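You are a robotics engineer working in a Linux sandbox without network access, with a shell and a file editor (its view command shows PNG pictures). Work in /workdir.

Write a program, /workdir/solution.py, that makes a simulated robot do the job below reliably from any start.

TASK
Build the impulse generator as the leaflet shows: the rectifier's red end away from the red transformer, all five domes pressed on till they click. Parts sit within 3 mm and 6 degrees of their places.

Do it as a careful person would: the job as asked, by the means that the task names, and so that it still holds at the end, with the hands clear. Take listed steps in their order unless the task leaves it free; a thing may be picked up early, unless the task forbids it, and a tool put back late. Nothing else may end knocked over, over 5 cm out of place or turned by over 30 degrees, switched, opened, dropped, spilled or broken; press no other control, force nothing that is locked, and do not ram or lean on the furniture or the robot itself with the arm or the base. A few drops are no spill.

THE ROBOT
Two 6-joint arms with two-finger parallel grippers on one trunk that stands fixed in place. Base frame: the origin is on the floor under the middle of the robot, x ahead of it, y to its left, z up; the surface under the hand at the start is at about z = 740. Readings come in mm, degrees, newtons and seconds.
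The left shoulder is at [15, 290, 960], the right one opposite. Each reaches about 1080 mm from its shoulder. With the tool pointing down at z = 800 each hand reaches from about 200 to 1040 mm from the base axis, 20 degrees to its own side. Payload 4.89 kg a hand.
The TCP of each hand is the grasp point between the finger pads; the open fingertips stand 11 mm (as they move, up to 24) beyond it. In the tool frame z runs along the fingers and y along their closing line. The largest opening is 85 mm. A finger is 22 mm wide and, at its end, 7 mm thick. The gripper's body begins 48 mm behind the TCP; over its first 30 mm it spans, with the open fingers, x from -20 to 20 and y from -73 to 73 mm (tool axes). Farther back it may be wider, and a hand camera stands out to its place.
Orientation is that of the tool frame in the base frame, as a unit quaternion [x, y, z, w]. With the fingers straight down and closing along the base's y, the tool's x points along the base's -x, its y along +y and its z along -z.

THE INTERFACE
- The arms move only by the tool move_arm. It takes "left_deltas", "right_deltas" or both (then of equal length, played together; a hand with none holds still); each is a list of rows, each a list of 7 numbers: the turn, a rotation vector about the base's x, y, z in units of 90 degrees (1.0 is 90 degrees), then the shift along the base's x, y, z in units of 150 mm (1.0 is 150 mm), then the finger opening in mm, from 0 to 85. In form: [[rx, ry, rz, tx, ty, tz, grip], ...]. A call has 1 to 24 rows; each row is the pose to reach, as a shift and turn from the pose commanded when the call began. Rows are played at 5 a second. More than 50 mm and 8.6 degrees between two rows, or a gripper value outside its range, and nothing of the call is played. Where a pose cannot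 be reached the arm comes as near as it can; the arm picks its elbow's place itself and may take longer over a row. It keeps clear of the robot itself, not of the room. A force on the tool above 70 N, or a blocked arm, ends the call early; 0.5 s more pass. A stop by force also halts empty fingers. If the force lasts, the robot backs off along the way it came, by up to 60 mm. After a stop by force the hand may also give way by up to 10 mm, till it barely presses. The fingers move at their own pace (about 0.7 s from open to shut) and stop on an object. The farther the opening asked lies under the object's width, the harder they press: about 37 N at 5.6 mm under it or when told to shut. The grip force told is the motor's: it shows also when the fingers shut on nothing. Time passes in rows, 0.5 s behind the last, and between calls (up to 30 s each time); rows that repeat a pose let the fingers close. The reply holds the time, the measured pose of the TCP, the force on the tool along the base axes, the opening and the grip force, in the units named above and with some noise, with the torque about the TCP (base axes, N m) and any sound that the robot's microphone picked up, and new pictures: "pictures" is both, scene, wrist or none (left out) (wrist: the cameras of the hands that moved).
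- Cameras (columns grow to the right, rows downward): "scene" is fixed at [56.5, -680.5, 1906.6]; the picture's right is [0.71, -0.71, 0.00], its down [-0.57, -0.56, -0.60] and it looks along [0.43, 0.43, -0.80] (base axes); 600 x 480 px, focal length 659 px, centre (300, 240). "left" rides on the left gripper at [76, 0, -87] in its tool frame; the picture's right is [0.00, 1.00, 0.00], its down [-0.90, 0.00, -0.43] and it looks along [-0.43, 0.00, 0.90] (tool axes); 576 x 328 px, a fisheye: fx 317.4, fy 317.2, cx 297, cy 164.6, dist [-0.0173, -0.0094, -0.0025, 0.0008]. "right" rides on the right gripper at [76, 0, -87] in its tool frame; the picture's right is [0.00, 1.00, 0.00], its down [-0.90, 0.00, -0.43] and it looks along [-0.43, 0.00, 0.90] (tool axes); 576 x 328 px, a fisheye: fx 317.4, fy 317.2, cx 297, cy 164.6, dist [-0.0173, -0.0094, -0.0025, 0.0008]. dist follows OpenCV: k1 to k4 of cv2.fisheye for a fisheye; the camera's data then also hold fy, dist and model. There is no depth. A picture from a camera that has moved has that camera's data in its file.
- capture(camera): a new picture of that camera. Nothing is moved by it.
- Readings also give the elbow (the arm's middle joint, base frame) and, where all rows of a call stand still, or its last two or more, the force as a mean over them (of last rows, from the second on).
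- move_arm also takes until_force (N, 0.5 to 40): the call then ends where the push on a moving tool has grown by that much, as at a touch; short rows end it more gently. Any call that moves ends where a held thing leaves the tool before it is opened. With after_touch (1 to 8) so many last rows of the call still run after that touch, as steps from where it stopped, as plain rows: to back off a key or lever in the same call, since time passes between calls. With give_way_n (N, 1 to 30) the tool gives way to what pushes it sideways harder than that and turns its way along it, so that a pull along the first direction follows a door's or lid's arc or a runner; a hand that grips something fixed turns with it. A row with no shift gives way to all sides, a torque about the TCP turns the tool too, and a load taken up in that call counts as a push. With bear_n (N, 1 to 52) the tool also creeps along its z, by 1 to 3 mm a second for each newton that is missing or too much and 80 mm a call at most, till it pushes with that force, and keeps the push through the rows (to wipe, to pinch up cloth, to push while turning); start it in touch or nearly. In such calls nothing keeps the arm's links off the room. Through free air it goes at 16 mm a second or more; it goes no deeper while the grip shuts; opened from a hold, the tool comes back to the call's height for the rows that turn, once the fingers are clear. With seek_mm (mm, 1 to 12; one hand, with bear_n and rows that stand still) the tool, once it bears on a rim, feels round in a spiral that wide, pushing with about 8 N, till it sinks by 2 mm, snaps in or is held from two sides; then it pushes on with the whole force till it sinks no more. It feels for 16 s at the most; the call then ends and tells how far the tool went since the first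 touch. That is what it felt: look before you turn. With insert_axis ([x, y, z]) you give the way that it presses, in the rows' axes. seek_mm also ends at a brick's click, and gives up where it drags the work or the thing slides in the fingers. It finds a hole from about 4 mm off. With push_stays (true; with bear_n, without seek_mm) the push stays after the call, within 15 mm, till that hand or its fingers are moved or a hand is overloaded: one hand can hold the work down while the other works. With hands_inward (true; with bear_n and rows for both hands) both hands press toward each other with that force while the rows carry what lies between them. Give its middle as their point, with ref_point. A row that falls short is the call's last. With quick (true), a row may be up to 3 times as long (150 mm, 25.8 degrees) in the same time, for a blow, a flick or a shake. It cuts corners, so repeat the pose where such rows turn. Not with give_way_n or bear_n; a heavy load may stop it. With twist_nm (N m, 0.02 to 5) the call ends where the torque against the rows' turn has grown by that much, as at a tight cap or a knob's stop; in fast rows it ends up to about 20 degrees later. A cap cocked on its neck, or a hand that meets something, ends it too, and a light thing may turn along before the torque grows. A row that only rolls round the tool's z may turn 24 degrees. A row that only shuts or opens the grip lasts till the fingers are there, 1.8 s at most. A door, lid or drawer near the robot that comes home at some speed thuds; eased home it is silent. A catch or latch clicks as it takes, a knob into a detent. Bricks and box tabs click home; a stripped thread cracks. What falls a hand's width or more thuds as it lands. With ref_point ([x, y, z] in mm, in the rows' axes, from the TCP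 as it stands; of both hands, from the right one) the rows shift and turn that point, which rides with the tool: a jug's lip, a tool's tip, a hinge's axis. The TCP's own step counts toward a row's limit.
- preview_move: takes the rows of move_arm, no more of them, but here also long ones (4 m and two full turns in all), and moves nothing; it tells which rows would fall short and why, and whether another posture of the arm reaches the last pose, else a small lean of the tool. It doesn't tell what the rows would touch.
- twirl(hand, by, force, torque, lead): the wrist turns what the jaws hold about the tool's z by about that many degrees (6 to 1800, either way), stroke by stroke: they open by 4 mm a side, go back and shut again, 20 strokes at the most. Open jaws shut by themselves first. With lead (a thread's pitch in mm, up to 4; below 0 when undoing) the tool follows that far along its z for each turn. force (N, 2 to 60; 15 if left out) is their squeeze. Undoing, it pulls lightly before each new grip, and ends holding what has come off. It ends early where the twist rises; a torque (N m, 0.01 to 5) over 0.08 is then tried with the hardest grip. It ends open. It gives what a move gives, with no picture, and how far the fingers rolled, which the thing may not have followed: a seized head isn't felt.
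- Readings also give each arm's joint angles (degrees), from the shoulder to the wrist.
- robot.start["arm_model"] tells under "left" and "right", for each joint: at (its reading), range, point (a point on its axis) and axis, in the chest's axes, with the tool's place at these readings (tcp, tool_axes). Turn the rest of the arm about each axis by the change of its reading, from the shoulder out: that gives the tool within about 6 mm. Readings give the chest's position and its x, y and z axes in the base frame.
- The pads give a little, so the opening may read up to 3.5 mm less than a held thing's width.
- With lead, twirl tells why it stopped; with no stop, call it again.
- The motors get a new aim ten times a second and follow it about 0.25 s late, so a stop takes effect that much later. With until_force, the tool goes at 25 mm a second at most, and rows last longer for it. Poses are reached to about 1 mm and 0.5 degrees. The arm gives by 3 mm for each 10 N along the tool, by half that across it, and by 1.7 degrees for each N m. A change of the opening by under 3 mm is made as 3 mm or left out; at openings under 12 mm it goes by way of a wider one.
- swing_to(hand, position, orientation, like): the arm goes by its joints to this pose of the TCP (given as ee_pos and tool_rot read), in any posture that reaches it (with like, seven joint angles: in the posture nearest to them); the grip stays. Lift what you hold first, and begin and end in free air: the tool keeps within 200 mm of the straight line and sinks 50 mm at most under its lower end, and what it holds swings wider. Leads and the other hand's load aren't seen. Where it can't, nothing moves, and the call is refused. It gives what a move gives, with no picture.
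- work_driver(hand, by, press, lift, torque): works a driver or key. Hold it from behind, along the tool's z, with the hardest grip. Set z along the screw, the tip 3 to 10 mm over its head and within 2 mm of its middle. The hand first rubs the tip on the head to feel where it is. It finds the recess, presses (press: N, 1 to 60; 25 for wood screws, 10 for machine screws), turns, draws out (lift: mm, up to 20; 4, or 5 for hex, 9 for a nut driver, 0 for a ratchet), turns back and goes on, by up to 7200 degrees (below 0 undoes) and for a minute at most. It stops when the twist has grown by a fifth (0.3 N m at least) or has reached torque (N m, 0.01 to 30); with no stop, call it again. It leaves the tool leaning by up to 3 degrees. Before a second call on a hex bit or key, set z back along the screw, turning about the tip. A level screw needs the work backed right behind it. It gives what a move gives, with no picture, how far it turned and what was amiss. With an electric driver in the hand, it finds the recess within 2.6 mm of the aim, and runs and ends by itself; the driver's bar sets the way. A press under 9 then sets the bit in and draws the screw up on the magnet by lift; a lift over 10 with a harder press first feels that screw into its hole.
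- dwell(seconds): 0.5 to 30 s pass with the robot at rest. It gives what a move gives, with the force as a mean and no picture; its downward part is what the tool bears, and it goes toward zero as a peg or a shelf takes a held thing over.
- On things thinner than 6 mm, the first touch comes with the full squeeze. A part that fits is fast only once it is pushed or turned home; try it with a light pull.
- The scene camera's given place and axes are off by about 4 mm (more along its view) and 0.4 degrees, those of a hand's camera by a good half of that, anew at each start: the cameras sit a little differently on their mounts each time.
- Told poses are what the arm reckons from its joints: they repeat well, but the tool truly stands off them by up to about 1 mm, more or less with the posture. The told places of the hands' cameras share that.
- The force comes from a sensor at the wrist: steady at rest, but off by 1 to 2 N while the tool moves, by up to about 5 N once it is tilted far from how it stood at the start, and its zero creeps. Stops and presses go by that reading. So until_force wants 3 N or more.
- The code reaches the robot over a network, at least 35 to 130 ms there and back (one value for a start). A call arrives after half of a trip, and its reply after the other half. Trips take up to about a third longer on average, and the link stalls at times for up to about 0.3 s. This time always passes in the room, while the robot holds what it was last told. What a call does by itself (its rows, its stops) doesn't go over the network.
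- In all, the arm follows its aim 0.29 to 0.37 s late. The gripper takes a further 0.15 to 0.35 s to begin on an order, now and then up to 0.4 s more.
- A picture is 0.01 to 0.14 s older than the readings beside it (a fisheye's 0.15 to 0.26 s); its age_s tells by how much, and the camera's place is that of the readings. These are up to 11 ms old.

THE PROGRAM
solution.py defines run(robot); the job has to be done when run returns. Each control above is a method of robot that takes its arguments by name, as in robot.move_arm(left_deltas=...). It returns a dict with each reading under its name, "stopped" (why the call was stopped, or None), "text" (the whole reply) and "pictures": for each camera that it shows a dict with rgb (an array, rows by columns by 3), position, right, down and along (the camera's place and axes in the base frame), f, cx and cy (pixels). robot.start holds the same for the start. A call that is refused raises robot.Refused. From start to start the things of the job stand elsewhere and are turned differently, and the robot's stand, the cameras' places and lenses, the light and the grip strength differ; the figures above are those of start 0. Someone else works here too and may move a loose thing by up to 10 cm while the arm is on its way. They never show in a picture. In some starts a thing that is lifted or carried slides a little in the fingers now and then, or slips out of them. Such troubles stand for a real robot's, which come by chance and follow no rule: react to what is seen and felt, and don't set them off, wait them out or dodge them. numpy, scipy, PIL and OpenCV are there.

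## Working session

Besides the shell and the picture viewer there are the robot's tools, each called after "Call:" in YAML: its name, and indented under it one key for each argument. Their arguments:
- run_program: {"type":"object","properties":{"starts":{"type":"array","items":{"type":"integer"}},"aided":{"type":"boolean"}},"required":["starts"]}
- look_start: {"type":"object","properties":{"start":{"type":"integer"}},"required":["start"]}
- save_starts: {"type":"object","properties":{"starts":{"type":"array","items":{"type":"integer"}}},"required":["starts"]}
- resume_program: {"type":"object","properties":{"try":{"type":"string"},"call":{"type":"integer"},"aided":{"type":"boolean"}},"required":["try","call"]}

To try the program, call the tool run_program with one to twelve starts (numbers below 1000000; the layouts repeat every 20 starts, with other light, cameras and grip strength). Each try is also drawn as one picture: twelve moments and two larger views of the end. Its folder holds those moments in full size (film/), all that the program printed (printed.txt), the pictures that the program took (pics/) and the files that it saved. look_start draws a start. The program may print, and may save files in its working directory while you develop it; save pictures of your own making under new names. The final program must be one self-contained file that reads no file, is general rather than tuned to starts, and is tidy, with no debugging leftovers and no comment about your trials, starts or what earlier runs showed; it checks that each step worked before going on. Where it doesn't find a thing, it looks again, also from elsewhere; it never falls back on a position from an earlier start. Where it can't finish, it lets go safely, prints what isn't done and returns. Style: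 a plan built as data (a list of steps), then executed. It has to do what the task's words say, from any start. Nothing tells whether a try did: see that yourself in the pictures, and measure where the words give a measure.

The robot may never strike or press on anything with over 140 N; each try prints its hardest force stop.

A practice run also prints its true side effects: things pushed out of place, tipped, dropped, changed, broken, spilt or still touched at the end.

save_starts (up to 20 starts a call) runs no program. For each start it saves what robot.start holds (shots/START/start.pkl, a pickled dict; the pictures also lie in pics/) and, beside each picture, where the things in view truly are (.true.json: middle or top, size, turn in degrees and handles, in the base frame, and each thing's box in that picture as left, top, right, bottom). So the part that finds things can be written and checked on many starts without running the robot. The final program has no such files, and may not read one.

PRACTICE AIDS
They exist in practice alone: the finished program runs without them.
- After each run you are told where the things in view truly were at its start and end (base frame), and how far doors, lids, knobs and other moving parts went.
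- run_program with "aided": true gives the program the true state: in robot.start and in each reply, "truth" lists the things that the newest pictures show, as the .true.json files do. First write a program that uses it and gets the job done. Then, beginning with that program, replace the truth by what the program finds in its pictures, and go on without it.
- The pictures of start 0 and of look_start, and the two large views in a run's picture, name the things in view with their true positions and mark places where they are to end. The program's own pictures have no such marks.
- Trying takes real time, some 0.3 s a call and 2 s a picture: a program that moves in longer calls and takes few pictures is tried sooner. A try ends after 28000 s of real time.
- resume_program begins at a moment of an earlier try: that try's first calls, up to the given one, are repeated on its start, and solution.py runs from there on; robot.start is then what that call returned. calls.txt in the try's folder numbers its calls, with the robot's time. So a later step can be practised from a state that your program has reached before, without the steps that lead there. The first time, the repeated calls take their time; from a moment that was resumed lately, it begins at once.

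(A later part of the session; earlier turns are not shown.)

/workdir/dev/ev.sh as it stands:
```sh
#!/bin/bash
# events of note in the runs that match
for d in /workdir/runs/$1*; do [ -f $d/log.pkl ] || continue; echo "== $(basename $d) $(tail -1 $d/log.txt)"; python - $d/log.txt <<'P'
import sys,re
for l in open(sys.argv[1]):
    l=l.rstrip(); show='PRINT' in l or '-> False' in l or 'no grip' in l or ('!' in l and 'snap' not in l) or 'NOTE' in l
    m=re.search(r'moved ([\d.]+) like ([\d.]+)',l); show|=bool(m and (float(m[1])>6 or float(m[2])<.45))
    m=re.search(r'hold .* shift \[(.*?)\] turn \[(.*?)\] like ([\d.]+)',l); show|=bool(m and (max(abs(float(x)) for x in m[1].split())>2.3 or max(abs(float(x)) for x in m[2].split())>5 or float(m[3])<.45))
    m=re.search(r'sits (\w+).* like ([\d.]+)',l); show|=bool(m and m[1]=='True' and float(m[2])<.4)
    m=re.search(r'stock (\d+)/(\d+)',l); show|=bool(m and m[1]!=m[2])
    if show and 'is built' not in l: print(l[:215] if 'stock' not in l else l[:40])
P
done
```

Call:
run_program:
  starts: [300,305,306,317,2201,2203]
  aided: true

```text
start 300: the program ran to its end; ended at 1419 s after 584 calls; force stops 0; side effects: none; picture: runs/021_start300/film.png
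truly, at the start (base frame, mm): support insulator middle [746.0, 159.0, 787.0], turned 122.0 degrees; blue capacitor middle [521.0, 191.0, 787.0], turned 29.0 degrees; tail resistor middle [785.0, 236.0, 787.0], turned -88.0 degrees; yellow capacitor middle [821.0, 334.0, 787.0], turned -12.0 degrees; connecting cup middle [657.0, 86.0, 757.0], turned -98.0 degrees; connecting cup middle [558.0, 105.0, 757.0], turned 65.0 degrees; connecting cup middle [896.0, 207.0, 757.0], turned -145.0 degrees; connecting cup middle [589.0, 311.0, 757.0], turned 171.0 degrees; connecting cup middle [650.0, 186.0, 757.0], turned -57.0 degrees; rectifier stick middle [505.0, -324.0, 749.0], turned -87.0 degrees; green resistor middle [559.0, -26.0, 749.0], turned 64.0 degrees; spark gap tube middle [775.0, -233.0, 763.0], turned 170.0 degrees; orange resistor middle [611.0, -371.0, 749.0], turned -90.0 degrees; corona dome middle [708.0, -454.0, 752.0], turned 74.0 degrees; corona dome middle [549.0, -463.0, 752.0], turned 107.0 degrees; corona dome middle [584.0, -269.0, 752.0], turned 155.0 degrees
truly, at the end (base frame, mm): support insulator middle [745.0, -90.0, 807.0], turned 91.0 degrees; blue capacitor middle [745.0, -195.0, 807.0], turned 1.0 degrees; tail resistor middle [640.0, -195.0, 807.0], turned -90.0 degrees; yellow capacitor middle [640.0, -90.0, 807.0], turned -91.0 degrees; connecting cup middle [745.0, -195.0, 862.0], turned 179.0 degrees; connecting cup middle [745.0, 15.0, 862.0], turned 90.0 degrees; connecting cup middle [640.0, -90.0, 862.0], turned -180.0 degrees; connecting cup middle [640.0, -195.0, 862.0], turned 90.0 degrees; connecting cup middle [745.0, -90.0, 862.0], turned 1.0 degrees; rectifier stick middle [745.0, -38.0, 864.0], turned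 -90.0 degrees; green resistor middle [746.0, -143.0, 864.0], turned 90.0 degrees; spark gap tube middle [693.0, -196.0, 864.0], turned 180.0 degrees; orange resistor middle [640.0, -143.0, 864.0], turned 90.0 degrees; corona dome middle [745.0, -195.0, 883.0], turned 114.0 degrees; corona dome middle [745.0, 15.0, 883.0], turned 157.0 degrees; corona dome middle [640.0, -195.0, 883.0], turned -165.0 degrees
fit the tail resistor at white: the left arm was stopped: stopped in row 6 (left hand): the held thing left the tool; the commanded pose is now the measured one
fit the connecting cup at red: the left arm was stopped: stopped in row 13 (left hand): the held thing left the tool; the commanded pose is now the measured one
fit the connecting cup at red: the left arm was stopped: stopped in row 12 (left hand): the held thing left the tool; the commanded pose is now the measured one
The impulse generator is built.
calls 584 time 1418.7

start 305: the program ran to its end; ended at 1142 s after 490 calls; force stops 0; side effects: none; picture: runs/021_start305/film.png
truly, at the start (base frame, mm): support insulator middle [465.0, 179.0, 787.0], turned 154.0 degrees; blue capacitor middle [630.0, 176.0, 787.0], turned -110.0 degrees; tail resistor middle [603.0, 303.0, 787.0], turned 171.0 degrees; yellow capacitor middle [602.0, 89.0, 787.0], turned 32.0 degrees; connecting cup middle [373.0, 0.0, 757.0], turned 175.0 degrees; connecting cup middle [732.0, 207.0, 757.0], turned -19.0 degrees; connecting cup middle [436.0, 286.0, 757.0], turned -167.0 degrees; connecting cup middle [358.0, 141.0, 757.0], turned -178.0 degrees; connecting cup middle [545.0, 185.0, 757.0], turned 85.0 degrees; rectifier stick middle [653.0, -61.0, 759.0], turned -163.0 degrees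; green resistor middle [519.0, -235.0, 763.0], turned -20.0 degrees; spark gap tube middle [616.0, -464.0, 749.0], turned -23.0 degrees; orange resistor middle [408.0, -300.0, 749.0], turned -47.0 degrees; corona dome middle [434.0, -385.0, 752.0], turned 155.0 degrees; corona dome middle [751.0, -385.0, 752.0], turned -17.0 degrees; corona dome middle [397.0, -460.0, 752.0], turned -93.0 degrees
truly, at the end (base frame, mm): support insulator middle [595.0, -91.0, 807.0], turned 90.0 degrees; blue capacitor middle [595.0, -195.0, 807.0], turned 180.0 degrees; tail resistor middle [490.0, -195.0, 807.0], turned 90.0 degrees; yellow capacitor middle [490.0, -90.0, 807.0], turned 0.0 degrees; connecting cup middle [595.0, -90.0, 862.0], turned -180.0 degrees; connecting cup middle [490.0, -91.0, 862.0], turned -89.0 degrees; connecting cup middle [595.0, -196.0, 862.0], turned -180.0 degrees; connecting cup middle [595.0, 15.0, 862.0], turned -180.0 degrees; connecting cup middle [490.0, -195.0, 862.0], turned 89.0 degrees; rectifier stick middle [596.0, -38.0, 864.0], turned -90.0 degrees; green resistor middle [595.0, -143.0, 864.0], turned 90.0 degrees; spark gap tube middle [543.0, -196.0, 864.0], turned 0.0 degrees; orange resistor middle [490.0, -144.0, 864.0], turned 90.0 degrees; corona dome middle [490.0, -195.0, 883.0], turned -135.0 degrees; corona dome middle [595.0, -196.0, 883.0], turned 1.0 degrees; corona dome middle [490.0, -91.0, 883.0], turned -43.0 degrees
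The impulse generator is built.
calls 490 time 1141.6

start 306: the program ran to its end; ended at 1285 s after 517 calls; force stops 0; side effects: none; picture: runs/021_start306/film.png
truly, at the start (base frame, mm): support insulator middle [488.0, 161.0, 787.0], turned 30.0 degrees; blue capacitor middle [640.0, 449.0, 787.0], turned -174.0 degrees; tail resistor middle [835.0, 403.0, 787.0], turned 110.0 degrees; yellow capacitor middle [774.0, 239.0, 787.0], turned -21.0 degrees; connecting cup middle [567.0, 390.0, 757.0], turned 129.0 degrees; connecting cup middle [656.0, 354.0, 757.0], turned 51.0 degrees; connecting cup middle [491.0, 282.0, 757.0], turned 9.0 degrees; connecting cup middle [480.0, 94.0, 757.0], turned -93.0 degrees; connecting cup middle [577.0, 239.0, 757.0], turned -121.0 degrees; rectifier stick middle [476.0, -68.0, 749.0], turned 113.0 degrees; green resistor middle [560.0, -228.0, 749.0], turned 82.0 degrees; spark gap tube middle [657.0, -134.0, 763.0], turned -124.0 degrees; orange resistor middle [734.0, -70.0, 763.0], turned 121.0 degrees; corona dome middle [793.0, -373.0, 752.0], turned -85.0 degrees; corona dome middle [505.0, -395.0, 752.0], turned 29.0 degrees; corona dome middle [608.0, -373.0, 752.0], turned 164.0 degrees
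truly, at the end (base frame, mm): support insulator middle [695.0, 10.0, 807.0], turned 0.0 degrees; blue capacitor middle [695.0, -95.0, 807.0], turned -180.0 degrees; tail resistor middle [590.0, -95.0, 807.0], turned 90.0 degrees; yellow capacitor middle [590.0, 10.0, 807.0], turned 2.0 degrees; connecting cup middle [695.0, -95.0, 862.0], turned 90.0 degrees; connecting cup middle [590.0, -95.0, 862.0], turned 1.0 degrees; connecting cup middle [695.0, 115.0, 862.0], turned 1.0 degrees; connecting cup middle [695.0, 10.0, 862.0], turned -90.0 degrees; connecting cup middle [590.0, 10.0, 862.0], turned 179.0 degrees; rectifier stick middle [696.0, 63.0, 864.0], turned -91.0 degrees; green resistor middle [696.0, -43.0, 864.0], turned 90.0 degrees; spark gap tube middle [643.0, -95.0, 864.0], turned 180.0 degrees; orange resistor middle [590.0, -43.0, 864.0], turned 90.0 degrees; corona dome middle [590.0, -95.0, 883.0], turned -55.0 degrees; corona dome middle [695.0, 10.0, 883.0], turned 89.0 degrees; corona dome middle [695.0, -95.0, 883.0], turned -137.0 degrees
fit the connecting cup at brown: the fingers missed the connecting cup
The impulse generator is built.
calls 517 time 1285.3

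start 317: the program ran to its end; ended at 2000 s after 760 calls; force stops 0; side effects: none; picture: runs/021_start317/film.png
truly, at the start (base frame, mm): support insulator middle [538.0, 75.0, 787.0], turned -65.0 degrees; blue capacitor middle [928.0, 373.0, 787.0], turned 3.0 degrees; tail resistor middle [520.0, 363.0, 787.0], turned -151.0 degrees; yellow capacitor middle [620.0, 194.0, 787.0], turned 8.0 degrees; connecting cup middle [833.0, 268.0, 757.0], turned -116.0 degrees; connecting cup middle [535.0, 187.0, 757.0], turned 61.0 degrees; connecting cup middle [642.0, 296.0, 757.0], turned -149.0 degrees; connecting cup middle [733.0, 292.0, 757.0], turned -22.0 degrees; connecting cup middle [690.0, 372.0, 757.0], turned -18.0 degrees; rectifier stick middle [585.0, -79.0, 758.0], turned -26.0 degrees; green resistor middle [509.0, -190.0, 749.0], turned 107.0 degrees; spark gap tube middle [763.0, -77.0, 763.0], turned -178.0 degrees; orange resistor middle [894.0, -288.0, 749.0], turned -163.0 degrees; corona dome middle [808.0, -396.0, 752.0], turned -35.0 degrees; corona dome middle [543.0, -354.0, 752.0], turned -81.0 degrees; corona dome middle [622.0, -424.0, 752.0], turned 76.0 degrees
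truly, at the end (base frame, mm): support insulator middle [745.0, -40.0, 807.0], turned -89.0 degrees; blue capacitor middle [745.0, -145.0, 807.0], turned 0.0 degrees; tail resistor middle [640.0, -145.0, 807.0], turned -178.0 degrees; yellow capacitor middle [640.0, -40.0, 807.0], turned 2.0 degrees; connecting cup middle [640.0, -41.0, 862.0], turned -179.0 degrees; connecting cup middle [745.0, -41.0, 862.0], turned 1.0 degrees; connecting cup middle [745.0, 65.0, 862.0], turned 179.0 degrees; connecting cup middle [640.0, -145.0, 862.0], turned -90.0 degrees; connecting cup middle [745.0, -145.0, 862.0], turned -90.0 degrees; rectifier stick middle [745.0, 12.0, 864.0], turned -90.0 degrees; green resistor middle [746.0, -93.0, 864.0], turned 90.0 degrees; spark gap tube middle [693.0, -146.0, 864.0], turned 180.0 degrees; orange resistor middle [640.0, -93.0, 864.0], turned -90.0 degrees; corona dome middle [640.0, -145.0, 883.0], turned -1.0 degrees; corona dome middle [745.0, 65.0, 883.0], turned -32.0 degrees; corona dome middle [745.0, -41.0, 883.0], turned 142.0 degrees
fit the support insulator at brown: the right arm was stopped: stopped in row 8 (right hand): the held thing left the tool; the commanded pose is now the measured one
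fit the corona dome at brown: the right arm was stopped: stopped in row 21 (right hand): the held thing left the tool; the commanded pose is now the measured one
fit the corona dome at yellow: the right arm was stopped: stopped in row 8 (right hand): the held thing left the tool; the commanded pose is now the measured one
fit the corona dome at yellow: the corona dome cannot be gripped
fit the corona dome at yellow: the corona dome cannot be gripped
fit the corona dome at yellow: the fingers missed the corona dome
The impulse generator is built.
calls 760 time 2000.4

start 2201: the program ran to its end; ended at 1305 s after 567 calls; force stops 0; side effects: none; picture: runs/021_start2201/film.png
truly, at the start (base frame, mm): support insulator middle [844.0, -95.0, 787.0], turned 37.0 degrees; blue capacitor middle [951.0, 158.0, 787.0], turned 50.0 degrees; tail resistor middle [521.0, 214.0, 787.0], turned -70.0 degrees; yellow capacitor middle [782.0, 41.0, 787.0], turned -127.0 degrees; connecting cup middle [764.0, 192.0, 757.0], turned 77.0 degrees; connecting cup middle [662.0, 143.0, 757.0], turned -26.0 degrees; connecting cup middle [534.0, 51.0, 757.0], turned 47.0 degrees; connecting cup middle [565.0, 140.0, 757.0], turned 97.0 degrees; connecting cup middle [661.0, 61.0, 757.0], turned 153.0 degrees; rectifier stick middle [768.0, -535.0, 749.0], turned 70.0 degrees; green resistor middle [638.0, -554.0, 749.0], turned -31.0 degrees; spark gap tube middle [557.0, -386.0, 749.0], turned -131.0 degrees; orange resistor middle [696.0, -239.0, 763.0], turned -78.0 degrees; corona dome middle [882.0, -486.0, 752.0], turned 2.0 degrees; corona dome middle [831.0, -255.0, 752.0], turned -140.0 degrees; corona dome middle [892.0, -419.0, 752.0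], turned -12.0 degrees
truly, at the end (base frame, mm): support insulator middle [745.0, -140.0, 807.0], turned 0.0 degrees; blue capacitor middle [745.0, -245.0, 807.0], turned 91.0 degrees; tail resistor middle [640.0, -245.0, 807.0], turned -89.0 degrees; yellow capacitor middle [640.0, -140.0, 807.0], turned -179.0 degrees; connecting cup middle [745.0, -246.0, 862.0], turned 88.0 degrees; connecting cup middle [745.0, -140.0, 862.0], turned 2.0 degrees; connecting cup middle [887.0, -34.0, 766.0], turned -22.0 degrees; connecting cup middle [640.0, -245.0, 862.0], turned 88.0 degrees; connecting cup middle [745.0, -35.0, 862.0], turned 180.0 degrees; rectifier stick middle [768.0, -535.0, 749.0], turned 70.0 degrees; green resistor middle [638.0, -554.0, 749.0], turned -31.0 degrees; spark gap tube middle [557.0, -386.0, 749.0], turned -131.0 degrees; orange resistor middle [527.0, -39.0, 749.0], turned 30.0 degrees; corona dome middle [882.0, -486.0, 752.0], turned 2.0 degrees; corona dome middle [831.0, -255.0, 752.0], turned -140.0 degrees; corona dome middle [892.0, -419.0, 752.0], turned -12.0 degrees
fit the connecting cup at red: injected drop
fit the connecting cup at red: injected drop
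fit the connecting cup at white: the connecting cup is not where it was
fit the connecting cup at yellow: the connecting cup cannot be gripped
fit the connecting cup at yellow: the connecting cup cannot be gripped
fit the connecting cup at yellow: the connecting cup cannot be gripped
fit the connecting cup at yellow: the connecting cup cannot be gripped
fit the connecting cup at yellow: the connecting cup cannot be gripped
fit the connecting cup at yellow: the connecting cup cannot be gripped
fit the connecting cup at yellow: the connecting cup cannot be gripped
fit the connecting cup at yellow: the connecting cup cannot be gripped
Stopping: it was tried eight times. Not done:
  fit the connecting cup at yellow
  fit the rectifier stick at red and brown
  fit the green resistor at brown and blue
  fit the spark gap tube at blue and white
  fit the orange resistor at white and yellow
  fit the corona dome at red
  press the corona dome at red
  fit the corona dome at brown
  press the corona dome at brown
  fit the corona dome at blue
  press the corona dome at blue
  fit the corona dome at white
  press the corona dome at white
  fit the corona dome at yellow
  press the corona dome at yellow
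calls 567 time 1304.6

start 2203: the program ran to its end; ended at 1977 s after 808 calls; force stops 0; side effects: none; picture: runs/021_start2203/film.png
truly, at the start (base frame, mm): support insulator middle [548.0, 124.0, 787.0], turned 92.0 degrees; blue capacitor middle [579.0, 249.0, 787.0], turned -101.0 degrees; tail resistor middle [373.0, 24.0, 787.0], turned -76.0 degrees; yellow capacitor middle [439.0, 184.0, 787.0], turned 108.0 degrees; connecting cup middle [389.0, -194.0, 757.0], turned 170.0 degrees; connecting cup middle [649.0, 53.0, 757.0], turned 167.0 degrees; connecting cup middle [477.0, 61.0, 757.0], turned 94.0 degrees; connecting cup middle [656.0, 175.0, 757.0], turned 109.0 degrees; connecting cup middle [458.0, 275.0, 757.0], turned -115.0 degrees; rectifier stick middle [553.0, -277.0, 763.0], turned 110.0 degrees; green resistor middle [624.0, -107.0, 763.0], turned 113.0 degrees; spark gap tube middle [555.0, -547.0, 749.0], turned -167.0 degrees; orange resistor middle [449.0, -405.0, 749.0], turned 88.0 degrees; corona dome middle [447.0, -514.0, 752.0], turned -37.0 degrees; corona dome middle [822.0, -454.0, 752.0], turned -84.0 degrees; corona dome middle [394.0, -363.0, 752.0], turned -143.0 degrees
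truly, at the end (base frame, mm): support insulator middle [595.0, -140.0, 807.0], turned 89.0 degrees; blue capacitor middle [595.0, -245.0, 807.0], turned 180.0 degrees; tail resistor middle [490.0, -245.0, 807.0], turned -91.0 degrees; yellow capacitor middle [490.0, -140.0, 807.0], turned 90.0 degrees; connecting cup middle [595.0, -35.0, 862.0], turned 179.0 degrees; connecting cup middle [490.0, -140.0, 862.0], turned -178.0 degrees; connecting cup middle [595.0, -140.0, 862.0], turned 90.0 degrees; connecting cup middle [595.0, -245.0, 862.0], turned 90.0 degrees; connecting cup middle [490.0, -245.0, 862.0], turned 176.0 degrees; rectifier stick middle [595.0, -88.0, 864.0], turned -90.0 degrees; green resistor middle [594.0, -193.0, 864.0], turned 90.0 degrees; spark gap tube middle [543.0, -246.0, 864.0], turned 180.0 degrees; orange resistor middle [491.0, -193.0, 864.0], turned -90.0 degrees; corona dome middle [595.0, -35.0, 883.0], turned 12.0 degrees; corona dome middle [595.0, -245.0, 883.0], turned -92.0 degrees; corona dome middle [490.0, -245.0, 883.0], turned -33.0 degrees
fit the rectifier stick at red and brown: injected drop
fit the rectifier stick at red and brown: the rectifier stick cannot be gripped
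fit the rectifier stick at red and brown: the rectifier stick cannot be gripped
fit the rectifier stick at red and brown: the rectifier stick cannot be gripped
fit the rectifier stick at red and brown: the rectifier stick cannot be gripped
fit the corona dome at blue: injected drop
fit the corona dome at blue: injected drop
The impulse generator is built.
calls 808 time 1977.1
```

```bash
cd /workdir; bash dev/ev.sh 021 | cut -c1-190 | head -130
```

```text
== 021_start2201 [567 1305s] END cpu 788
[144 356s] NOTE dropped connecting cup 12 38 [712. 122.  64.]
[144 356s] PRINT fit the connecting cup at red: injected drop
[194 513s]    ! None heard: thud
[195 515s] NOTE dropped connecting cup 26 29 [769. -35. 150.]
[195 515s] PRINT fit the connecting cup at red: injected drop
[288 764s]   close connecting cup [698.2 120.7 767.8] moved 0.0 like 0.00 err [ 18.2 -11.3  10.8] yaw 12.6 tilt 49.9/0
[288 764s] PRINT fit the connecting cup at white: the connecting cup is not where it was
[347 936s]   no grip for connecting cup
[347 936s] PRINT fit the connecting cup at yellow: the connecting cup cannot be gripped
[378 983s]   no grip for connecting cup
[378 983s] PRINT fit the connecting cup at yellow: the connecting cup cannot be gripped
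[409 1034s]   no grip for connecting cup
[409 1034s] PRINT fit the connecting cup at yellow: the connecting cup cannot be gripped
[440 1086s]   no grip for connecting cup
[440 1086s] PRINT fit the connecting cup at yellow: the connecting cup cannot be gripped
[471 1138s]   no grip for connecting cup
[471 1138s] PRINT fit the connecting cup at yellow: the connecting cup cannot be gripped
[502 1188s]   no grip for connecting cup
[502 1188s] PRINT fit the connecting cup at yellow: the connecting cup cannot be gripped
[533 1241s]   no grip for connecting cup
[533 1241s] PRINT fit the connecting cup at yellow: the connecting cup cannot be gripped
[564 1293s]   no grip for connecting cup
[564 1293s] PRINT fit the connecting cup at yellow: the connecting cup cannot be gripped
[564 1293s] PRINT Stopping: it was tried eight times. Not done: fit the connecting cup at yellow fit the rectifier stick at red and brown fit the green resistor at brown and blue fit the spa
== 021_start2203 [808 1977s] END cpu 659
[99 272s]   lower support insulator -> False at [ 595.  -140.7  834.7] yaw 29 off 0 part [ 594.6 -139.9  807. ]
[106 282s]   lower support insulator -> False at [ 595.3 -140.4  834.6] yaw 25 off 0 part [ 595.1 -139.8  807. ]
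[113 292s]   lower support insulator -> False at [ 595.3 -140.5  834.5] yaw 32 off 0 part [ 594.9 -139.7  807. ]
[133 334s]   hold blue capacitor shift [-0.1  0.6 -0.1] turn [ 0.   0.  -6.1] like 0.74 open 36.0 err [0.9 0.8 0.2] yaw 0.4 tilt 0.4/0 | before err [0.7 0.3 0.1] yaw -5.7 tilt 0.4/0
[245 573s]   lower connecting cup -> False at [ 489.8 -245.8  872.8] yaw -56 off 0 part [ 490.  -245.8  861.6]
[286 668s] NOTE dropped rectifier stick 47 60 [ 605. -104.  183.]
[286 668s] PRINT fit the rectifier stick at red and brown: injected drop
[323 783s]   close rectifier stick [604.8 -90.2 755.9] moved 7.5 like 0.60 err [ 0.8  0.8 -7.1] yaw -0.5 tilt 5.0/126
[323 783s]   no grip for rectifier stick
[323 783s]   no grip for rectifier stick
[323 783s]   no grip for rectifier stick
[323 783s] PRINT fit the rectifier stick at red and brown: the rectifier stick cannot be gripped
[358 888s]   no grip for rectifier stick
[358 888s]   no grip for rectifier stick
[358 888s]   no grip for rectifier stick
[358 888s] PRINT fit the rectifier stick at red and brown: the rectifier stick cannot be gripped
[393 986s]   close rectifier stick [605.6 -90.1 752.4] moved 8.0 like 0.68 err [  1.6   0.9 -10.6] yaw -0.7 tilt 9.7/126
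[393 986s]   no grip for rectifier stick
[393 986s]   no grip for rectifier stick
[393 986s]   no grip for rectifier stick
[393 986s] PRINT fit the rectifier stick at red and brown: the rectifier stick cannot be gripped
[428 1066s]   close rectifier stick [605.3 -90.1 753.4] moved 6.3 like 0.64 err [ 1.3  0.9 -9.6] yaw -0.6 tilt 6.7/126
[428 1066s]   no grip for rectifier stick
[428 1066s]   no grip for rectifier stick
[428 1066s]   no grip for rectifier stick
[428 1066s] PRINT fit the rectifier stick at red and brown: the rectifier stick cannot be gripped
[463 1147s]   close rectifier stick [605.6 -89.9 754.3] moved 7.3 like 0.66 err [ 1.6  1.1 -8.7] yaw -0.8 tilt 10.3/126
[632 1533s] NOTE dropped corona dome 26 49 [ 705. -401.   63.]
[632 1533s] PRINT fit the corona dome at blue: injected drop
[684 1688s] NOTE dropped corona dome 2 32 [ 626. -501.   47.]
[684 1688s] PRINT fit the corona dome at blue: injected drop
== 021_start300 [584 1419s] END cpu 740
[70 178s]   hold support insulator shift [0.6 0.6 4.3] turn [ 0.   0.5 -1.1] like 0.74 open 37.2 err [ 0.3 -0.   0.4] yaw -1.0 tilt 0.8/1 | before err [ 0.6 -0.8  4.7] yaw -2.0 tilt 0.3/1
[103 246s]    ! stopped in row 6 (left hand): the held thing left the tool; the commanded pose is now the measured one
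[103 246s] PRINT fit the tail resistor at white: the left arm was stopped: stopped in row 6 (left hand): the held thing left the tool; the commanded pose is now the measured one
[185 473s]    ! stopped in row 13 (left hand): the held thing left the tool; the commanded pose is now the measured one
[185 473s] PRINT fit the connecting cup at red: the left arm was stopped: stopped in row 13 (left hand): the held thing left the tool; the commanded pose is now the measured one
[233 623s]    ! stopped in row 12 (left hand): the held thing left the tool; the commanded pose is now the measured one
[233 623s] PRINT fit the connecting cup at red: the left arm was stopped: stopped in row 12 (left hand): the held thing left the tool; the commanded pose is now the measured one
== 021_start305 [490 1142s] END cpu 209
[76 232s]   hold rectifier stick shift [-0.3  0.4 -0.3] turn [ 0. -0.  0.] like 0.38 open 17.1 err [ 0.9 -0.3 -0.8] yaw -0.1 tilt 0.0/1 | before err [ 0.5 -0.5 -1.1] yaw -0.1 tilt 0.0/1
[154 397s]   lower yellow capacitor -> False at [490.  -90.4 835.1] yaw 11 off 0 part [489.8 -89.9 807. ]
[161 407s]   lower yellow capacitor -> False at [489.9 -90.8 835. ] yaw 6 off 0 part [490. -90. 807.]
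[168 417s]   lower yellow capacitor -> False at [489.8 -90.6 834.9] yaw 14 off 0 part [489.9 -90.1 807. ]
== 021_start306 [517 1285s] END cpu 510
[181 476s] PRINT fit the connecting cup at brown: the fingers missed the connecting cup
[441 1131s]   hold corona dome shift [ 0.2  1.1 -2.6] turn [-0. -0. -0.] like 0.86 open 41.5 err [-0.9 -0.   1.9] yaw 0.0 tilt 0.1/0 | before err [ 0.2 -0.6 -0.6] yaw 0.0 tilt 0.1/0
== 021_start317 [760 2000s] END cpu 828
[50 138s]    ! stopped in row 8 (right hand): the held thing left the tool; the commanded pose is now the measured one
[50 138s] PRINT fit the support insulator at brown: the right arm was stopped: stopped in row 8 (right hand): the held thing left the tool; the commanded pose is now the measured one
[138 381s]   hold blue capacitor shift [0.4 0.5 5.1] turn [0.2 0.1 1.7] like 0.78 open 35.3 err [0.6 0.6 0. ] yaw 0.2 tilt 0.2/0 | before err [0.2 0.1 5.1] yaw 1.9 tilt 0.1/0
[232 599s]   lower connecting cup -> False at [ 744.8 -144.9  874.4] yaw -51 off 9 part [ 745.3 -144.7  861.6]
[393 982s]    ! stopped in row 21 (right hand): the held thing left the tool; the commanded pose is now the measured one
[393 982s] PRINT fit the corona dome at brown: the right arm was stopped: stopped in row 21 (right hand): the held thing left the tool; the commanded pose is now the measured one
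[530 1317s] NOTE hand_over corona dome from right pitch 142
[531 1319s]    ! stopped in row 8 (right hand): the held thing left the tool; the commanded pose is now the measured one
[531 1319s] PRINT fit the corona dome at yellow: the right arm was stopped: stopped in row 8 (right hand): the held thing left the tool; the commanded pose is now the measured one
[572 1419s]   no grip for corona dome
[572 1419s]   no grip for corona dome
[572 1419s]   no grip for corona dome
[572 1419s] PRINT fit the corona dome at yellow: the corona dome cannot be gripped
[614 1555s]   no grip for corona dome
[614 1555s] PRINT fit the corona dome at yellow: the corona dome cannot be gripped
[663 1736s] NOTE hand_over corona dome from right pitch 142
[681 1795s] PRINT fit the corona dome at yellow: the fingers missed the corona dome
[741 1969s]   hold corona dome shift [-0.8  0.1 -0.2] turn [0. 0. 0.] like 0.33 open 41.2 err [-82.3 -11.2  45. ] yaw 0.0 tilt 0.1/0 | before err [-83.1 -10.9  44.8] yaw 0.0 tilt 0.1/0
```

```bash
cd /workdir; awk -F'[][ ]' '$2>=520 && $2<=745' runs/021_start317/log.txt | cut -c1-260; echo; awk -F'[][ ]' '$2>=286 && $2<=490' runs/021_start2203/log.txt | cut -c1-220 | grep -v "no grip"; awk -F'[][ ]' '$2>=144 && $2<=350' runs/021_start2201/log.txt | cut -c1-420 | grep "stock\|close"
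```

```text
[521 1295s]    ! None heard: snap
[522 1297s] STEP fit the corona dome at yellow cpu 398
[526 1306s]   close corona dome [ 683.  -261.6  760.5] moved 5.2 like 0.68 err [  43.  -116.6 -122.5] yaw -0.0 tilt 147.3/0
[530 1317s]   picked corona dome by right [ 685.7 -270.4  784. ] yaw 30 off 20 open 42.8 hold [ 2.3  0.  14.6]
[530 1317s] NOTE hand_over corona dome from right pitch 142
[531 1319s]    ! stopped in row 8 (right hand): the held thing left the tool; the commanded pose is now the measured one
[531 1319s] PRINT fit the corona dome at yellow: the right arm was stopped: stopped in row 8 (right hand): the held thing left the tool; the commanded pose is now the measured one
[562 1367s]   sits False off seat [0. 0. 0.] like 0.32 err [-105.     1.3   -0.4] yaw 0.0 tilt 0.0/0
[572 1419s] stock 1/1 cpu 103 plate [694.9 -39.7 754. ] [('coron', 760, 11, 766)]
[572 1419s]   no grip for corona dome
[572 1419s]   no grip for corona dome
[572 1419s]   no grip for corona dome
[572 1419s] PRINT fit the corona dome at yellow: the corona dome cannot be gripped
[603 1498s]   sits False off seat [0. 0. 0.] like 0.28 err [-105.     1.3   -0.4] yaw 0.0 tilt 0.0/0
[614 1555s] stock 1/1 cpu 119 plate [694.9 -39.7 754. ] [('coron', 681, -271, 770)]
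[614 1555s]   no grip for corona dome
[614 1555s] PRINT fit the corona dome at yellow: the corona dome cannot be gripped
[645 1634s]   sits False off seat [0. 0. 0.] like 0.30 err [-105.     1.3   -0.4] yaw 0.0 tilt 0.0/0
[654 1682s] stock 1/1 cpu 102 plate [694.9 -39.7 754. ] [('coron', 681, -264, 760)]
[659 1724s]   close corona dome [ 683.2 -263.1  758.3] moved 2.8 like 0.69 err [  43.2 -118.1 -124.7] yaw 0.0 tilt 149.9/0
[663 1736s]   picked corona dome by right [ 683.4 -270.8  782.1] yaw 17 off 18 open 42.8 hold [ 1.7 -0.  14.2]
[663 1736s] NOTE hand_over corona dome from right pitch 142
[668 1755s]   hold corona dome shift [-0.5  0.7 -0. ] turn [ 0. -0. -0.] like 0.56 open 42.8 err [-322.6  189.2  142.4] yaw 0.0 tilt 149.9/0 | before err [-322.3  188.4  142.4] yaw 0.0 tilt 149.9/0
[674 1771s]   close corona dome [ 424.2  259.9 1261.5] moved 2.3 like 0.73 err [-320.8  194.9  378.5] yaw -0.0 tilt 14.3/0
[681 1795s] PRINT fit the corona dome at yellow: the fingers missed the corona dome
[684 1804s]   hold corona dome shift [-0.   0.4 -0.1] turn [-0. -0. -0.] like 0.54 open 42.8 err [-212.6   18.5  -83.9] yaw 0.0 tilt 149.9/0 | before err [-212.4   18.3  -84.1] yaw 0.0 tilt 149.9/0
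[688 1811s]    touch [0.2 0.  9. ] from goal, F [1.1 0.5 2.5] open 42.8
[689 1812s]   lower corona dome -> True at [538.8  76.6 777.3] yaw 58 off 18 part [533.   83.3 754. ]
[721 1864s]   sits False off seat [0. 0. 0.] like 0.29 err [-105.     1.3   -0.4] yaw 0.0 tilt 0.0/0
[730 1912s] stock 1/1 cpu 91 plate [694.9 -39.7 754. ] [('coron', 529, 88, 752)]
[734 1951s]   close corona dome [529.2  89.2 752. ] moved 1.5 like 0.74 err [-215.8   24.2 -131. ] yaw 0.0 tilt 0.0/0
[738 1962s]   picked corona dome by left [529.6  89.2 764.4] yaw -20 off 0 open 41.2 hold [ 0.5 -0.  24.4]
[741 1969s]   hold corona dome shift [-0.8  0.1 -0.2] turn [0. 0. 0.] like 0.33 open 41.2 err [-82.3 -11.2  45. ] yaw 0.0 tilt 0.1/0 | before err [-83.1 -10.9  44.8] yaw 0.0 tilt 0.1/0
[745 1976s]    touch [ 0.  -0.3 13.9] from goal, F [0.7 0.  1.2] open 41.2

[286 668s] NOTE dropped rectifier stick 47 60 [ 605. -104.  183.]
[286 668s] PRINT fit the rectifier stick at red and brown: injected drop
[317 714s]   sits False off seat [0. 0. 0.] like 0.00 err [ -8.6   4.  100.6] yaw 77.7 tilt 0.0/126
[319 746s] stock 9/9 cpu 64 plate [ 545.3 -140.7  754. ] [('orang', 449, -406, 749), ('green', 759, -519, 750), ('coron', 347, -475, 752), ('spark', 557, -545, 756), ('coron', 447, -514, 752), ('coron', 392, -365, 752), 
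[323 783s]   close rectifier stick [604.8 -90.2 755.9] moved 7.5 like 0.60 err [ 0.8  0.8 -7.1] yaw -0.5 tilt 5.0/126
[323 783s] PRINT fit the rectifier stick at red and brown: the rectifier stick cannot be gripped
[354 850s]   sits False off seat [0. 0. 0.] like 0.00 err [ -8.6   4.  100.6] yaw 77.7 tilt 0.0/126
[354 850s] stock 9/9 cpu 4 plate [ 545.3 -140.7  754. ] [('orang', 449, -405, 750), ('green', 758, -518, 750), ('recti', 606, -91, 761), ('coron', 393, -364, 752), ('coron', 378, -109, 752), ('coron', 447, -514, 752), ('
[358 888s]   close rectifier stick [604.4 -90.6 756. ] moved 5.5 like 0.61 err [ 0.4  0.4 -7. ] yaw -0.4 tilt 3.9/126
[358 888s] PRINT fit the rectifier stick at red and brown: the rectifier stick cannot be gripped
[389 952s]   sits False off seat [0. 0. 0.] like 0.03 err [ -8.6   4.  100.6] yaw 77.7 tilt 0.0/126
[389 952s] stock 9/9 cpu 3 plate [ 545.3 -140.7  754. ] [('orang', 449, -405, 750), ('green', 758, -518, 750), ('coron', 350, -473, 752), ('coron', 447, -515, 752), ('coron', 393, -365, 752), ('coron', 378, -108, 752), (
[393 986s]   close rectifier stick [605.6 -90.1 752.4] moved 8.0 like 0.68 err [  1.6   0.9 -10.6] yaw -0.7 tilt 9.7/126
[393 986s] PRINT fit the rectifier stick at red and brown: the rectifier stick cannot be gripped
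[424 1040s]   sits False off seat [0. 0. 0.] like 0.00 err [ -8.6   4.  100.6] yaw 77.7 tilt 0.0/126
[424 1040s] stock 9/9 cpu 2 plate [ 545.3 -140.7  754. ] [('orang', 450, -406, 749), ('green', 759, -519, 750), ('spark', 555, -547, 753), ('recti', 605, -91, 760), ('coron', 348, -473, 752), ('coron', 392, -365, 752), (
[428 1066s]   close rectifier stick [605.3 -90.1 753.4] moved 6.3 like 0.64 err [ 1.3  0.9 -9.6] yaw -0.6 tilt 6.7/126
[428 1066s] PRINT fit the rectifier stick at red and brown: the rectifier stick cannot be gripped
[459 1119s]   sits False off seat [0. 0. 0.] like 0.00 err [ -8.6   4.  100.6] yaw 77.7 tilt 0.0/126
[459 1119s] stock 9/9 cpu 2 plate [ 545.3 -140.7  754. ] [('orang', 449, -405, 750), ('green', 758, -518, 751), ('coron', 393, -363, 752), ('coron', 379, -108, 752), ('coron', 447, -514, 752), ('spark', 555, -547, 751), 
[463 1147s]   close rectifier stick [605.6 -89.9 754.3] moved 7.3 like 0.66 err [ 1.6  1.1 -8.7] yaw -0.8 tilt 10.3/126
[467 1159s]   picked rectifier stick by right [641.5 -83.  781.6] yaw 11 off 14 open 18.3 hold [29.1 -0.  35.1]
[470 1169s]   hold rectifier stick shift [-0.1  0.6 -0.5] turn [ 0.  0. -0.] like 0.63 open 18.3 err [-0.   1.1 -8.7] yaw -1.2 tilt 0.2/125 | before err [ 0.   0.5 -9.1] yaw -1.2 tilt 0.2/125
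[474 1176s]    touch [ 0.2 -0.3  9.7] from goal, F [ 1.3 -0.8  0.7] open 18.3
[475 1176s]   lower rectifier stick -> True at [415.4  28.  768.9] yaw 30 off 24 part [380.    8.1 749. ]
[483 1194s]   close rectifier stick [379.6   6.3 749. ] moved 1.9 like 0.62 err [ 0.6 -0.7  0. ] yaw -1.1 tilt 0.0/126
[487 1206s]   picked rectifier stick by left [379.    6.1 765.9] yaw 30 off 0 open 18.0 hold [-0.7  0.  16.9]
[185 459s] stock 14/14 cpu 254 plate [ 694.3 -141.6  754. ] [('conne', 661, 60, 757), ('orang', 527, -40, 750), ('conne', 534, 50, 757), ('conne', 661, 142, 757), ('conne', 763, 191, 757), ('green', 638, -557, 747), ('spark', 556, -388, 750), ('recti', 769, -538, 746), ('coron', 830, -257, 752), ('coron', 880, -488, 752), ('coron', 529, -485, 752), ('coron', 547, -260, 752), ('coron', 891, -420, 752), ('conne', 698, 
[187 493s]   close connecting cup [534.8  49.5 757. ] moved 0.9 like 0.71 err [ 0.8 -1.5  0. ] yaw -0.7 tilt 0.0/0
[234 610s] stock 14/14 cpu 242 plate [ 694.3 -141.6  754. ] [('orang', 527, -40, 750), ('conne', 661, 60, 757), ('spark', 556, -387, 750), ('conne', 662, 142, 757), ('conne', 763, 191, 757), ('green', 638, -557, 748), ('recti', 768, -537, 749), ('coron', 529, -485, 752), ('coron', 547, -260, 752), ('coron', 830, -257, 752), ('coron', 881, -488, 752), ('coron', 891, -420, 752), ('conne', 698, 121, 768), ('conne', 886,
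[236 646s]   close connecting cup [661.  60. 757.] moved 0.3 like 0.71 err [-0. -1.  0.] yaw 0.3 tilt 0.0/0
[252 681s]   close connecting cup [661.9 142.1 757. ] moved 0.3 like 0.71 err [-0.1 -0.9  0. ] yaw -2.0 tilt 0.0/0
[268 715s]   close connecting cup [764.4 191.2 757. ] moved 1.3 like 0.70 err [ 0.4 -0.8  0. ] yaw 1.1 tilt 0.0/0
[288 764s]   close connecting cup [698.2 120.7 767.8] moved 0.0 like 0.00 err [ 18.2 -11.3  10.8] yaw 12.6 tilt 49.9/0
[329 866s] stock 11/11 cpu 127 plate [ 694.3 -141.6  754. ] [('orang', 527, -40, 749), ('green', 638, -557, 749), ('recti', 768, -538, 747), ('spark', 556, -387, 750), ('coron', 830, -256, 752), ('coron', 529, -485, 752), ('coron', 547, -260, 752), ('coron', 880, -488, 752), ('coron', 891, -421, 752), ('conne', 887, -36, 766), ('conne', 679, 131, 757)]
[331 901s]   close connecting cup [679.7 131.1 757. ] moved 0.4 like 0.70 err [-0.3 -0.9  0. ] yaw 2.0 tilt 0.0/0
```

```bash
cd /workdir; sed -n 228,314p src/20_shapes.py; cat src/30_fit.py
```

```text
def rack_shape():
    rails = [block((-95, side - 3.5, 12), (95, side + 3.5, 28), 4) for side in (-35, 35)]
    return Board(frame_of(95, 55, 8, 4), [], np.vstack([block((-95, -55, 8), (95, 55, 8), 4), *rails]))


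def leaflet_shape(half=210, run=143, rise=265):
    """A tent; its frame lies in the middle of the front foot. The hull has a margin."""
    corners = [(0, -half, 0), (0, half, 0), (run, half, rise), (run, -half, rise)]
    shares = np.linspace(0, 1, 34)
    face = [block((run * s - 10, -half - 30, rise * s), (run * s - 10, half + 30, rise * s), 9)
            for s in shares]
    sides = [block((run * s, y, rise * s), (run * (2 - s), y, rise * s), 9)
             for s in shares for y in (-half - 30, half + 30)]
    return Board(np.zeros((0, 6)), [line(corners[k - 1], corners[k], 5, 4) for k in range(4)],
                 np.vstack(face + sides))


SPARK_BALLS = Shape([point for middle in (-8, 8)
                     for point in arc(5.3, middle, 5.3, range(-90, 91, 30), 'pale brass')], [])
SHAPES = {
    'plate': plate_shape(),
    'rack': rack_shape(),
    'leaflet': leaflet_shape(),
    'socket': Shape([(0, 0, ''), (24, 0, ''), (24, 6, ''), (0, 6, 'grey')],
                    [(33, 0.3), (24, 6)], square=(6.7, 6, 20.5)),
    'transformer': Shape([(0, 0, ''), (32, 0, ''), (32, 4, ''), (30, 4, ''), (30, 42, 'red'),
                          (25, 48, 'red'), (15, 48, 'red'), (15, 82, ''), (17, 82, ''),
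                          (17.1, 90, ''), (0, 90, 'grey')],
                         [(17, 82), (17.1, 90)], square=(4.9, 90, 100)),
    'support insulator': column_shape('brown', 18),
    'blue capacitor': column_shape('blue', 18),
    'tail resistor': column_shape('grey', 13),
    'yellow capacitor': column_shape('yellow', 18),
    'connecting cup': Shape([(0, 0, ''), (21, 0, 'metal'), (21.1, 26, 'metal'), (17.8, 26, 'metal'),
                             (17.8, 13, ''), (2.9, 13, 'metal'), (2.9, 32.5, 'brass'),
                             (1.8, 34, 'brass'), (0, 34, 'brass')],
                            [(21.2, 26), (17.8, 26)], slots=(4.6, 13, 26, 17.8),
                            sole=[ring(21, 0), square_hole(5.7)]),
    'rectifier stick': stick_shape((-21, 'grey'), (10, 'black'), (27.3, 'red')),
    'green resistor': stick_shape((-21, 'grey'), (21, 'green'), (27.1, 'grey')),
    'spark gap tube': stick_shape((-21, 'grey'), (21, 'glass'), (27.1, 'grey'), inside=SPARK_BALLS),
    'orange resistor': stick_shape((-21, 'grey'), (21, 'orange'), (27.1, 'grey')),
    'corona dome': DomeShape(),
}
COLUMNS = ('yellow capacitor', 'blue capacitor', 'support insulator', 'tail resistor')
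STICKS = ('rectifier stick', 'green resistor', 'orange resistor', 'spark gap tube')
CUP, DOME = 'connecting cup', 'corona dome'
WIDTHS = {**dict.fromkeys(COLUMNS, 36.0), 'tail resistor': 34.0, CUP: 42.0, DOME: 42.0,
          **dict.fromkeys(STICKS, 18.0)}
WAISTS = {**dict.fromkeys(COLUMNS, [(9, 40), (47, 36)]),    # heights and widths for a side grip
          'tail resistor': [(9, 40), (47, 26)], CUP: [(13, 42)], DOME: [(4.5, 42)]}


@dataclass(eq=False)
class Thing:
    name: str
    pose: np.ndarray

    @property
    def shape(self):
        return SHAPES[self.name]

    @property
    def middle(self):
        return apply(self.pose, self.shape.middle)

    @property
    def hull(self):
        return apply(self.pose, self.shape.hull)

    @property
    def fallen(self):
        """Whether a round part stands anything but level."""
        return self.name not in STICKS and self.pose[2, 2] < 0.9999

    @property
    def toppled(self):
        """Whether it has fallen so far that one hand can't set it upright."""
        return self.fallen and self.pose[2, 2] < 0.7

    def hides(self, points, eye):
        to_own = inverse(self.pose)
        return self.shape.hides(apply(to_own, points), apply(to_own, eye))


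# ------------------------------------------------------------------ fitting a shape to pictures

IN_PLACE = np.zeros((1, 3))


def grid(reach, step, axes=(X, Y)):
    steps = np.arange(-reach, reach + step / 2, step)
    return np.array(list(itertools.product(steps, repeat=len(axes)))) @ np.array(axes)


def outline_in(picture, curves, pose):
    """The curves' pixels and their normals in the picture."""
    pixels = picture.project(apply(pose, curves[:, :3]))
    along = unit(picture.project(apply(pose, curves[:, :3] + 0.1 * curves[:, 3:])) - pixels)
    return pixels, along[:, ::-1] * (-1, 1)


def find_edges(picture, pixels, normals, reach):
    """Seeks an edge across each point; gives where it lies and how much to trust it."""
    steps = np.arange(-reach - 1, reach + 1.01, 0.25)
    colours = picture.colours(pixels[:, None] + steps[:, None] * normals[:, None])
    slope, steps = length(colours[:, 4:] - colours[:, :-4]), steps[3:-3]
    before, here, after = slope[:, :-2], slope[:, 1:-1], slope[:, 2:]
    merit = (here >= before) * (here > after) * here * np.exp(-0.5 * (steps / reach) ** 2)
    rows, peak = np.arange(len(pixels)), merit.argmax(1)
    before, here, after = before[rows, peak], here[rows, peak], after[rows, peak]
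    offset = steps[peak] + 0.125 * (before - after) / np.minimum(before - 2 * here + after, -1e-6)
    trust = (merit[rows, peak] > 0) * here ** 2 / (here ** 2 + 10.0 ** 2)
    return pixels + np.clip(offset, -reach - 1, reach + 1)[:, None] * normals, trust


class Match:
    """Compares a shape with pictures, in which other things may hide it."""

    def __init__(self, shape, pictures, others=()):
        self.shape, self.pictures, self.others = shape, pictures, others

    def seen(self, picture, points):
        shown = picture.shows(points)
        for other in self.others:
            shown &= ~other.hides(points, place_of(picture.pose))
        return shown

    def curves(self, pose):
        """Each picture that shows some of the shape's edges, with these in the shape's frame."""
        for picture in self.pictures:
            curves = self.shape.edges(apply(inverse(pose), place_of(picture.pose)))
            curves = curves[self.seen(picture, apply(pose, curves[:, :3]))]
            if len(curves):
                yield picture, curves

    def edge_scores(self, pose, offsets=IN_PLACE):
        """For each shift of the pose, how well the pictures' edges follow the shape's (-1 to 1)."""
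        total, count = np.zeros(len(offsets)), 0
        for picture, curves in self.curves(pose):
            x, y = outline_in(picture, curves, pose)[1].T
            pixels = picture.project(apply(pose, curves[:, :3]) + offsets[:, None])
            grain = sample(picture.grain, pixels)
            total += grain[..., 0] @ (x * x - y * y) + grain[..., 1] @ (2 * x * y)
            count += len(curves)
        return total / max(count, 40)

    def paint_scores(self, pose, offsets=IN_PLACE):
        """For each shift, how well the shape's paints are borne out (0 to 1)."""
        values = {paint: [np.full((len(offsets), 3), 0.2)] for paint in self.shape.paints}
        for picture in self.pictures:
            eye = apply(inverse(pose), place_of(picture.pose))
            points, paints = self.shape.patches(eye, pose[2, :3])
            points = apply(pose, points)
            shown = self.seen(picture, points)
            for paint in set(paints[shown]):
                pixels = picture.project(points[shown & (paints == paint)] + offsets[:, None])
                values[paint].append(sample(picture.paint(paint), pixels) / 255)
        shares = np.array([np.hstack(found).mean(1) for found in values.values()])
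        return (shares.min(0) + shares.mean(0)) / 2

    def scores(self, pose, offsets=IN_PLACE):
        edges = np.maximum(self.edge_scores(pose, offsets), 0)
        return np.sqrt(edges * self.paint_scores(pose, offsets))

    def likeness(self, pose):
        return self.scores(pose)[0]

    def search(self, poses, offsets):
        """The best of these poses, each tried with all the shifts."""
        scores = np.array([self.scores(pose, offsets) for pose in poses])
        which, offset = np.unravel_index(scores.argmax(), scores.shape)
        return shift(offsets[offset]) @ poses[which]

    def refine(self, pose, give, frame=None, reaches=(3, 2, 1.5, 1.5), cameras=()):
        """Draws the shape's edges onto those of the pictures.

        give holds how far the pose may be off: three shifts and three turns in the frame's axes
        (the shape's own by default). The mounts of the given cameras are corrected along with it.
        """
        frame = pose if frame is None else frame
        give = np.r_[give, np.tile((2, 2, 2, 0.3, 0.3, 0.3), len(cameras))]
        values = np.concatenate([np.zeros(6), *(camera.mount for camera in cameras)])
        free, rest = np.flatnonzero(give), inverse(frame) @ pose

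        def posed(trial):
            for camera, mount in zip(cameras, trial[6:].reshape(-1, 6)):
                camera.mount = mount
            return frame @ nudge(trial) @ rest

        def misses(trial, pairs):
            now = posed(trial)
            return np.concatenate([((picture.project(apply(now, points)) - found) * normals).sum(1)
                                   for picture, points, normals, found, _ in pairs])

        for reach in reaches:
            now, pairs = posed(values), []
            for picture, curves in self.curves(now):
                pixels, normals = outline_in(picture, curves, now)
                pairs.append((picture, curves[:, :3], normals,
                              *find_edges(picture, pixels, normals, reach)))
            if not pairs:
                break
            trust, miss = np.concatenate([pair[4] for pair in pairs]), misses(values, pairs)
            slopes = np.column_stack([misses(values + 0.01 * np.eye(len(values))[k], pairs) - miss
                                      for k in free]) / 0.01
            step, stiffness = np.zeros(len(free)), give[free] ** -2.0
            for width in np.geomspace(reach, max(reach / 4, 0.45), 6):
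                weights = trust / (1 + ((miss + slopes @ step) / width) ** 2)
                step = -np.linalg.solve(slopes.T @ (weights[:, None] * slopes) + np.diag(stiffness),
                                        slopes.T @ (weights * miss) + stiffness * values[free])
            values[free] += step
        return posed(values)
```

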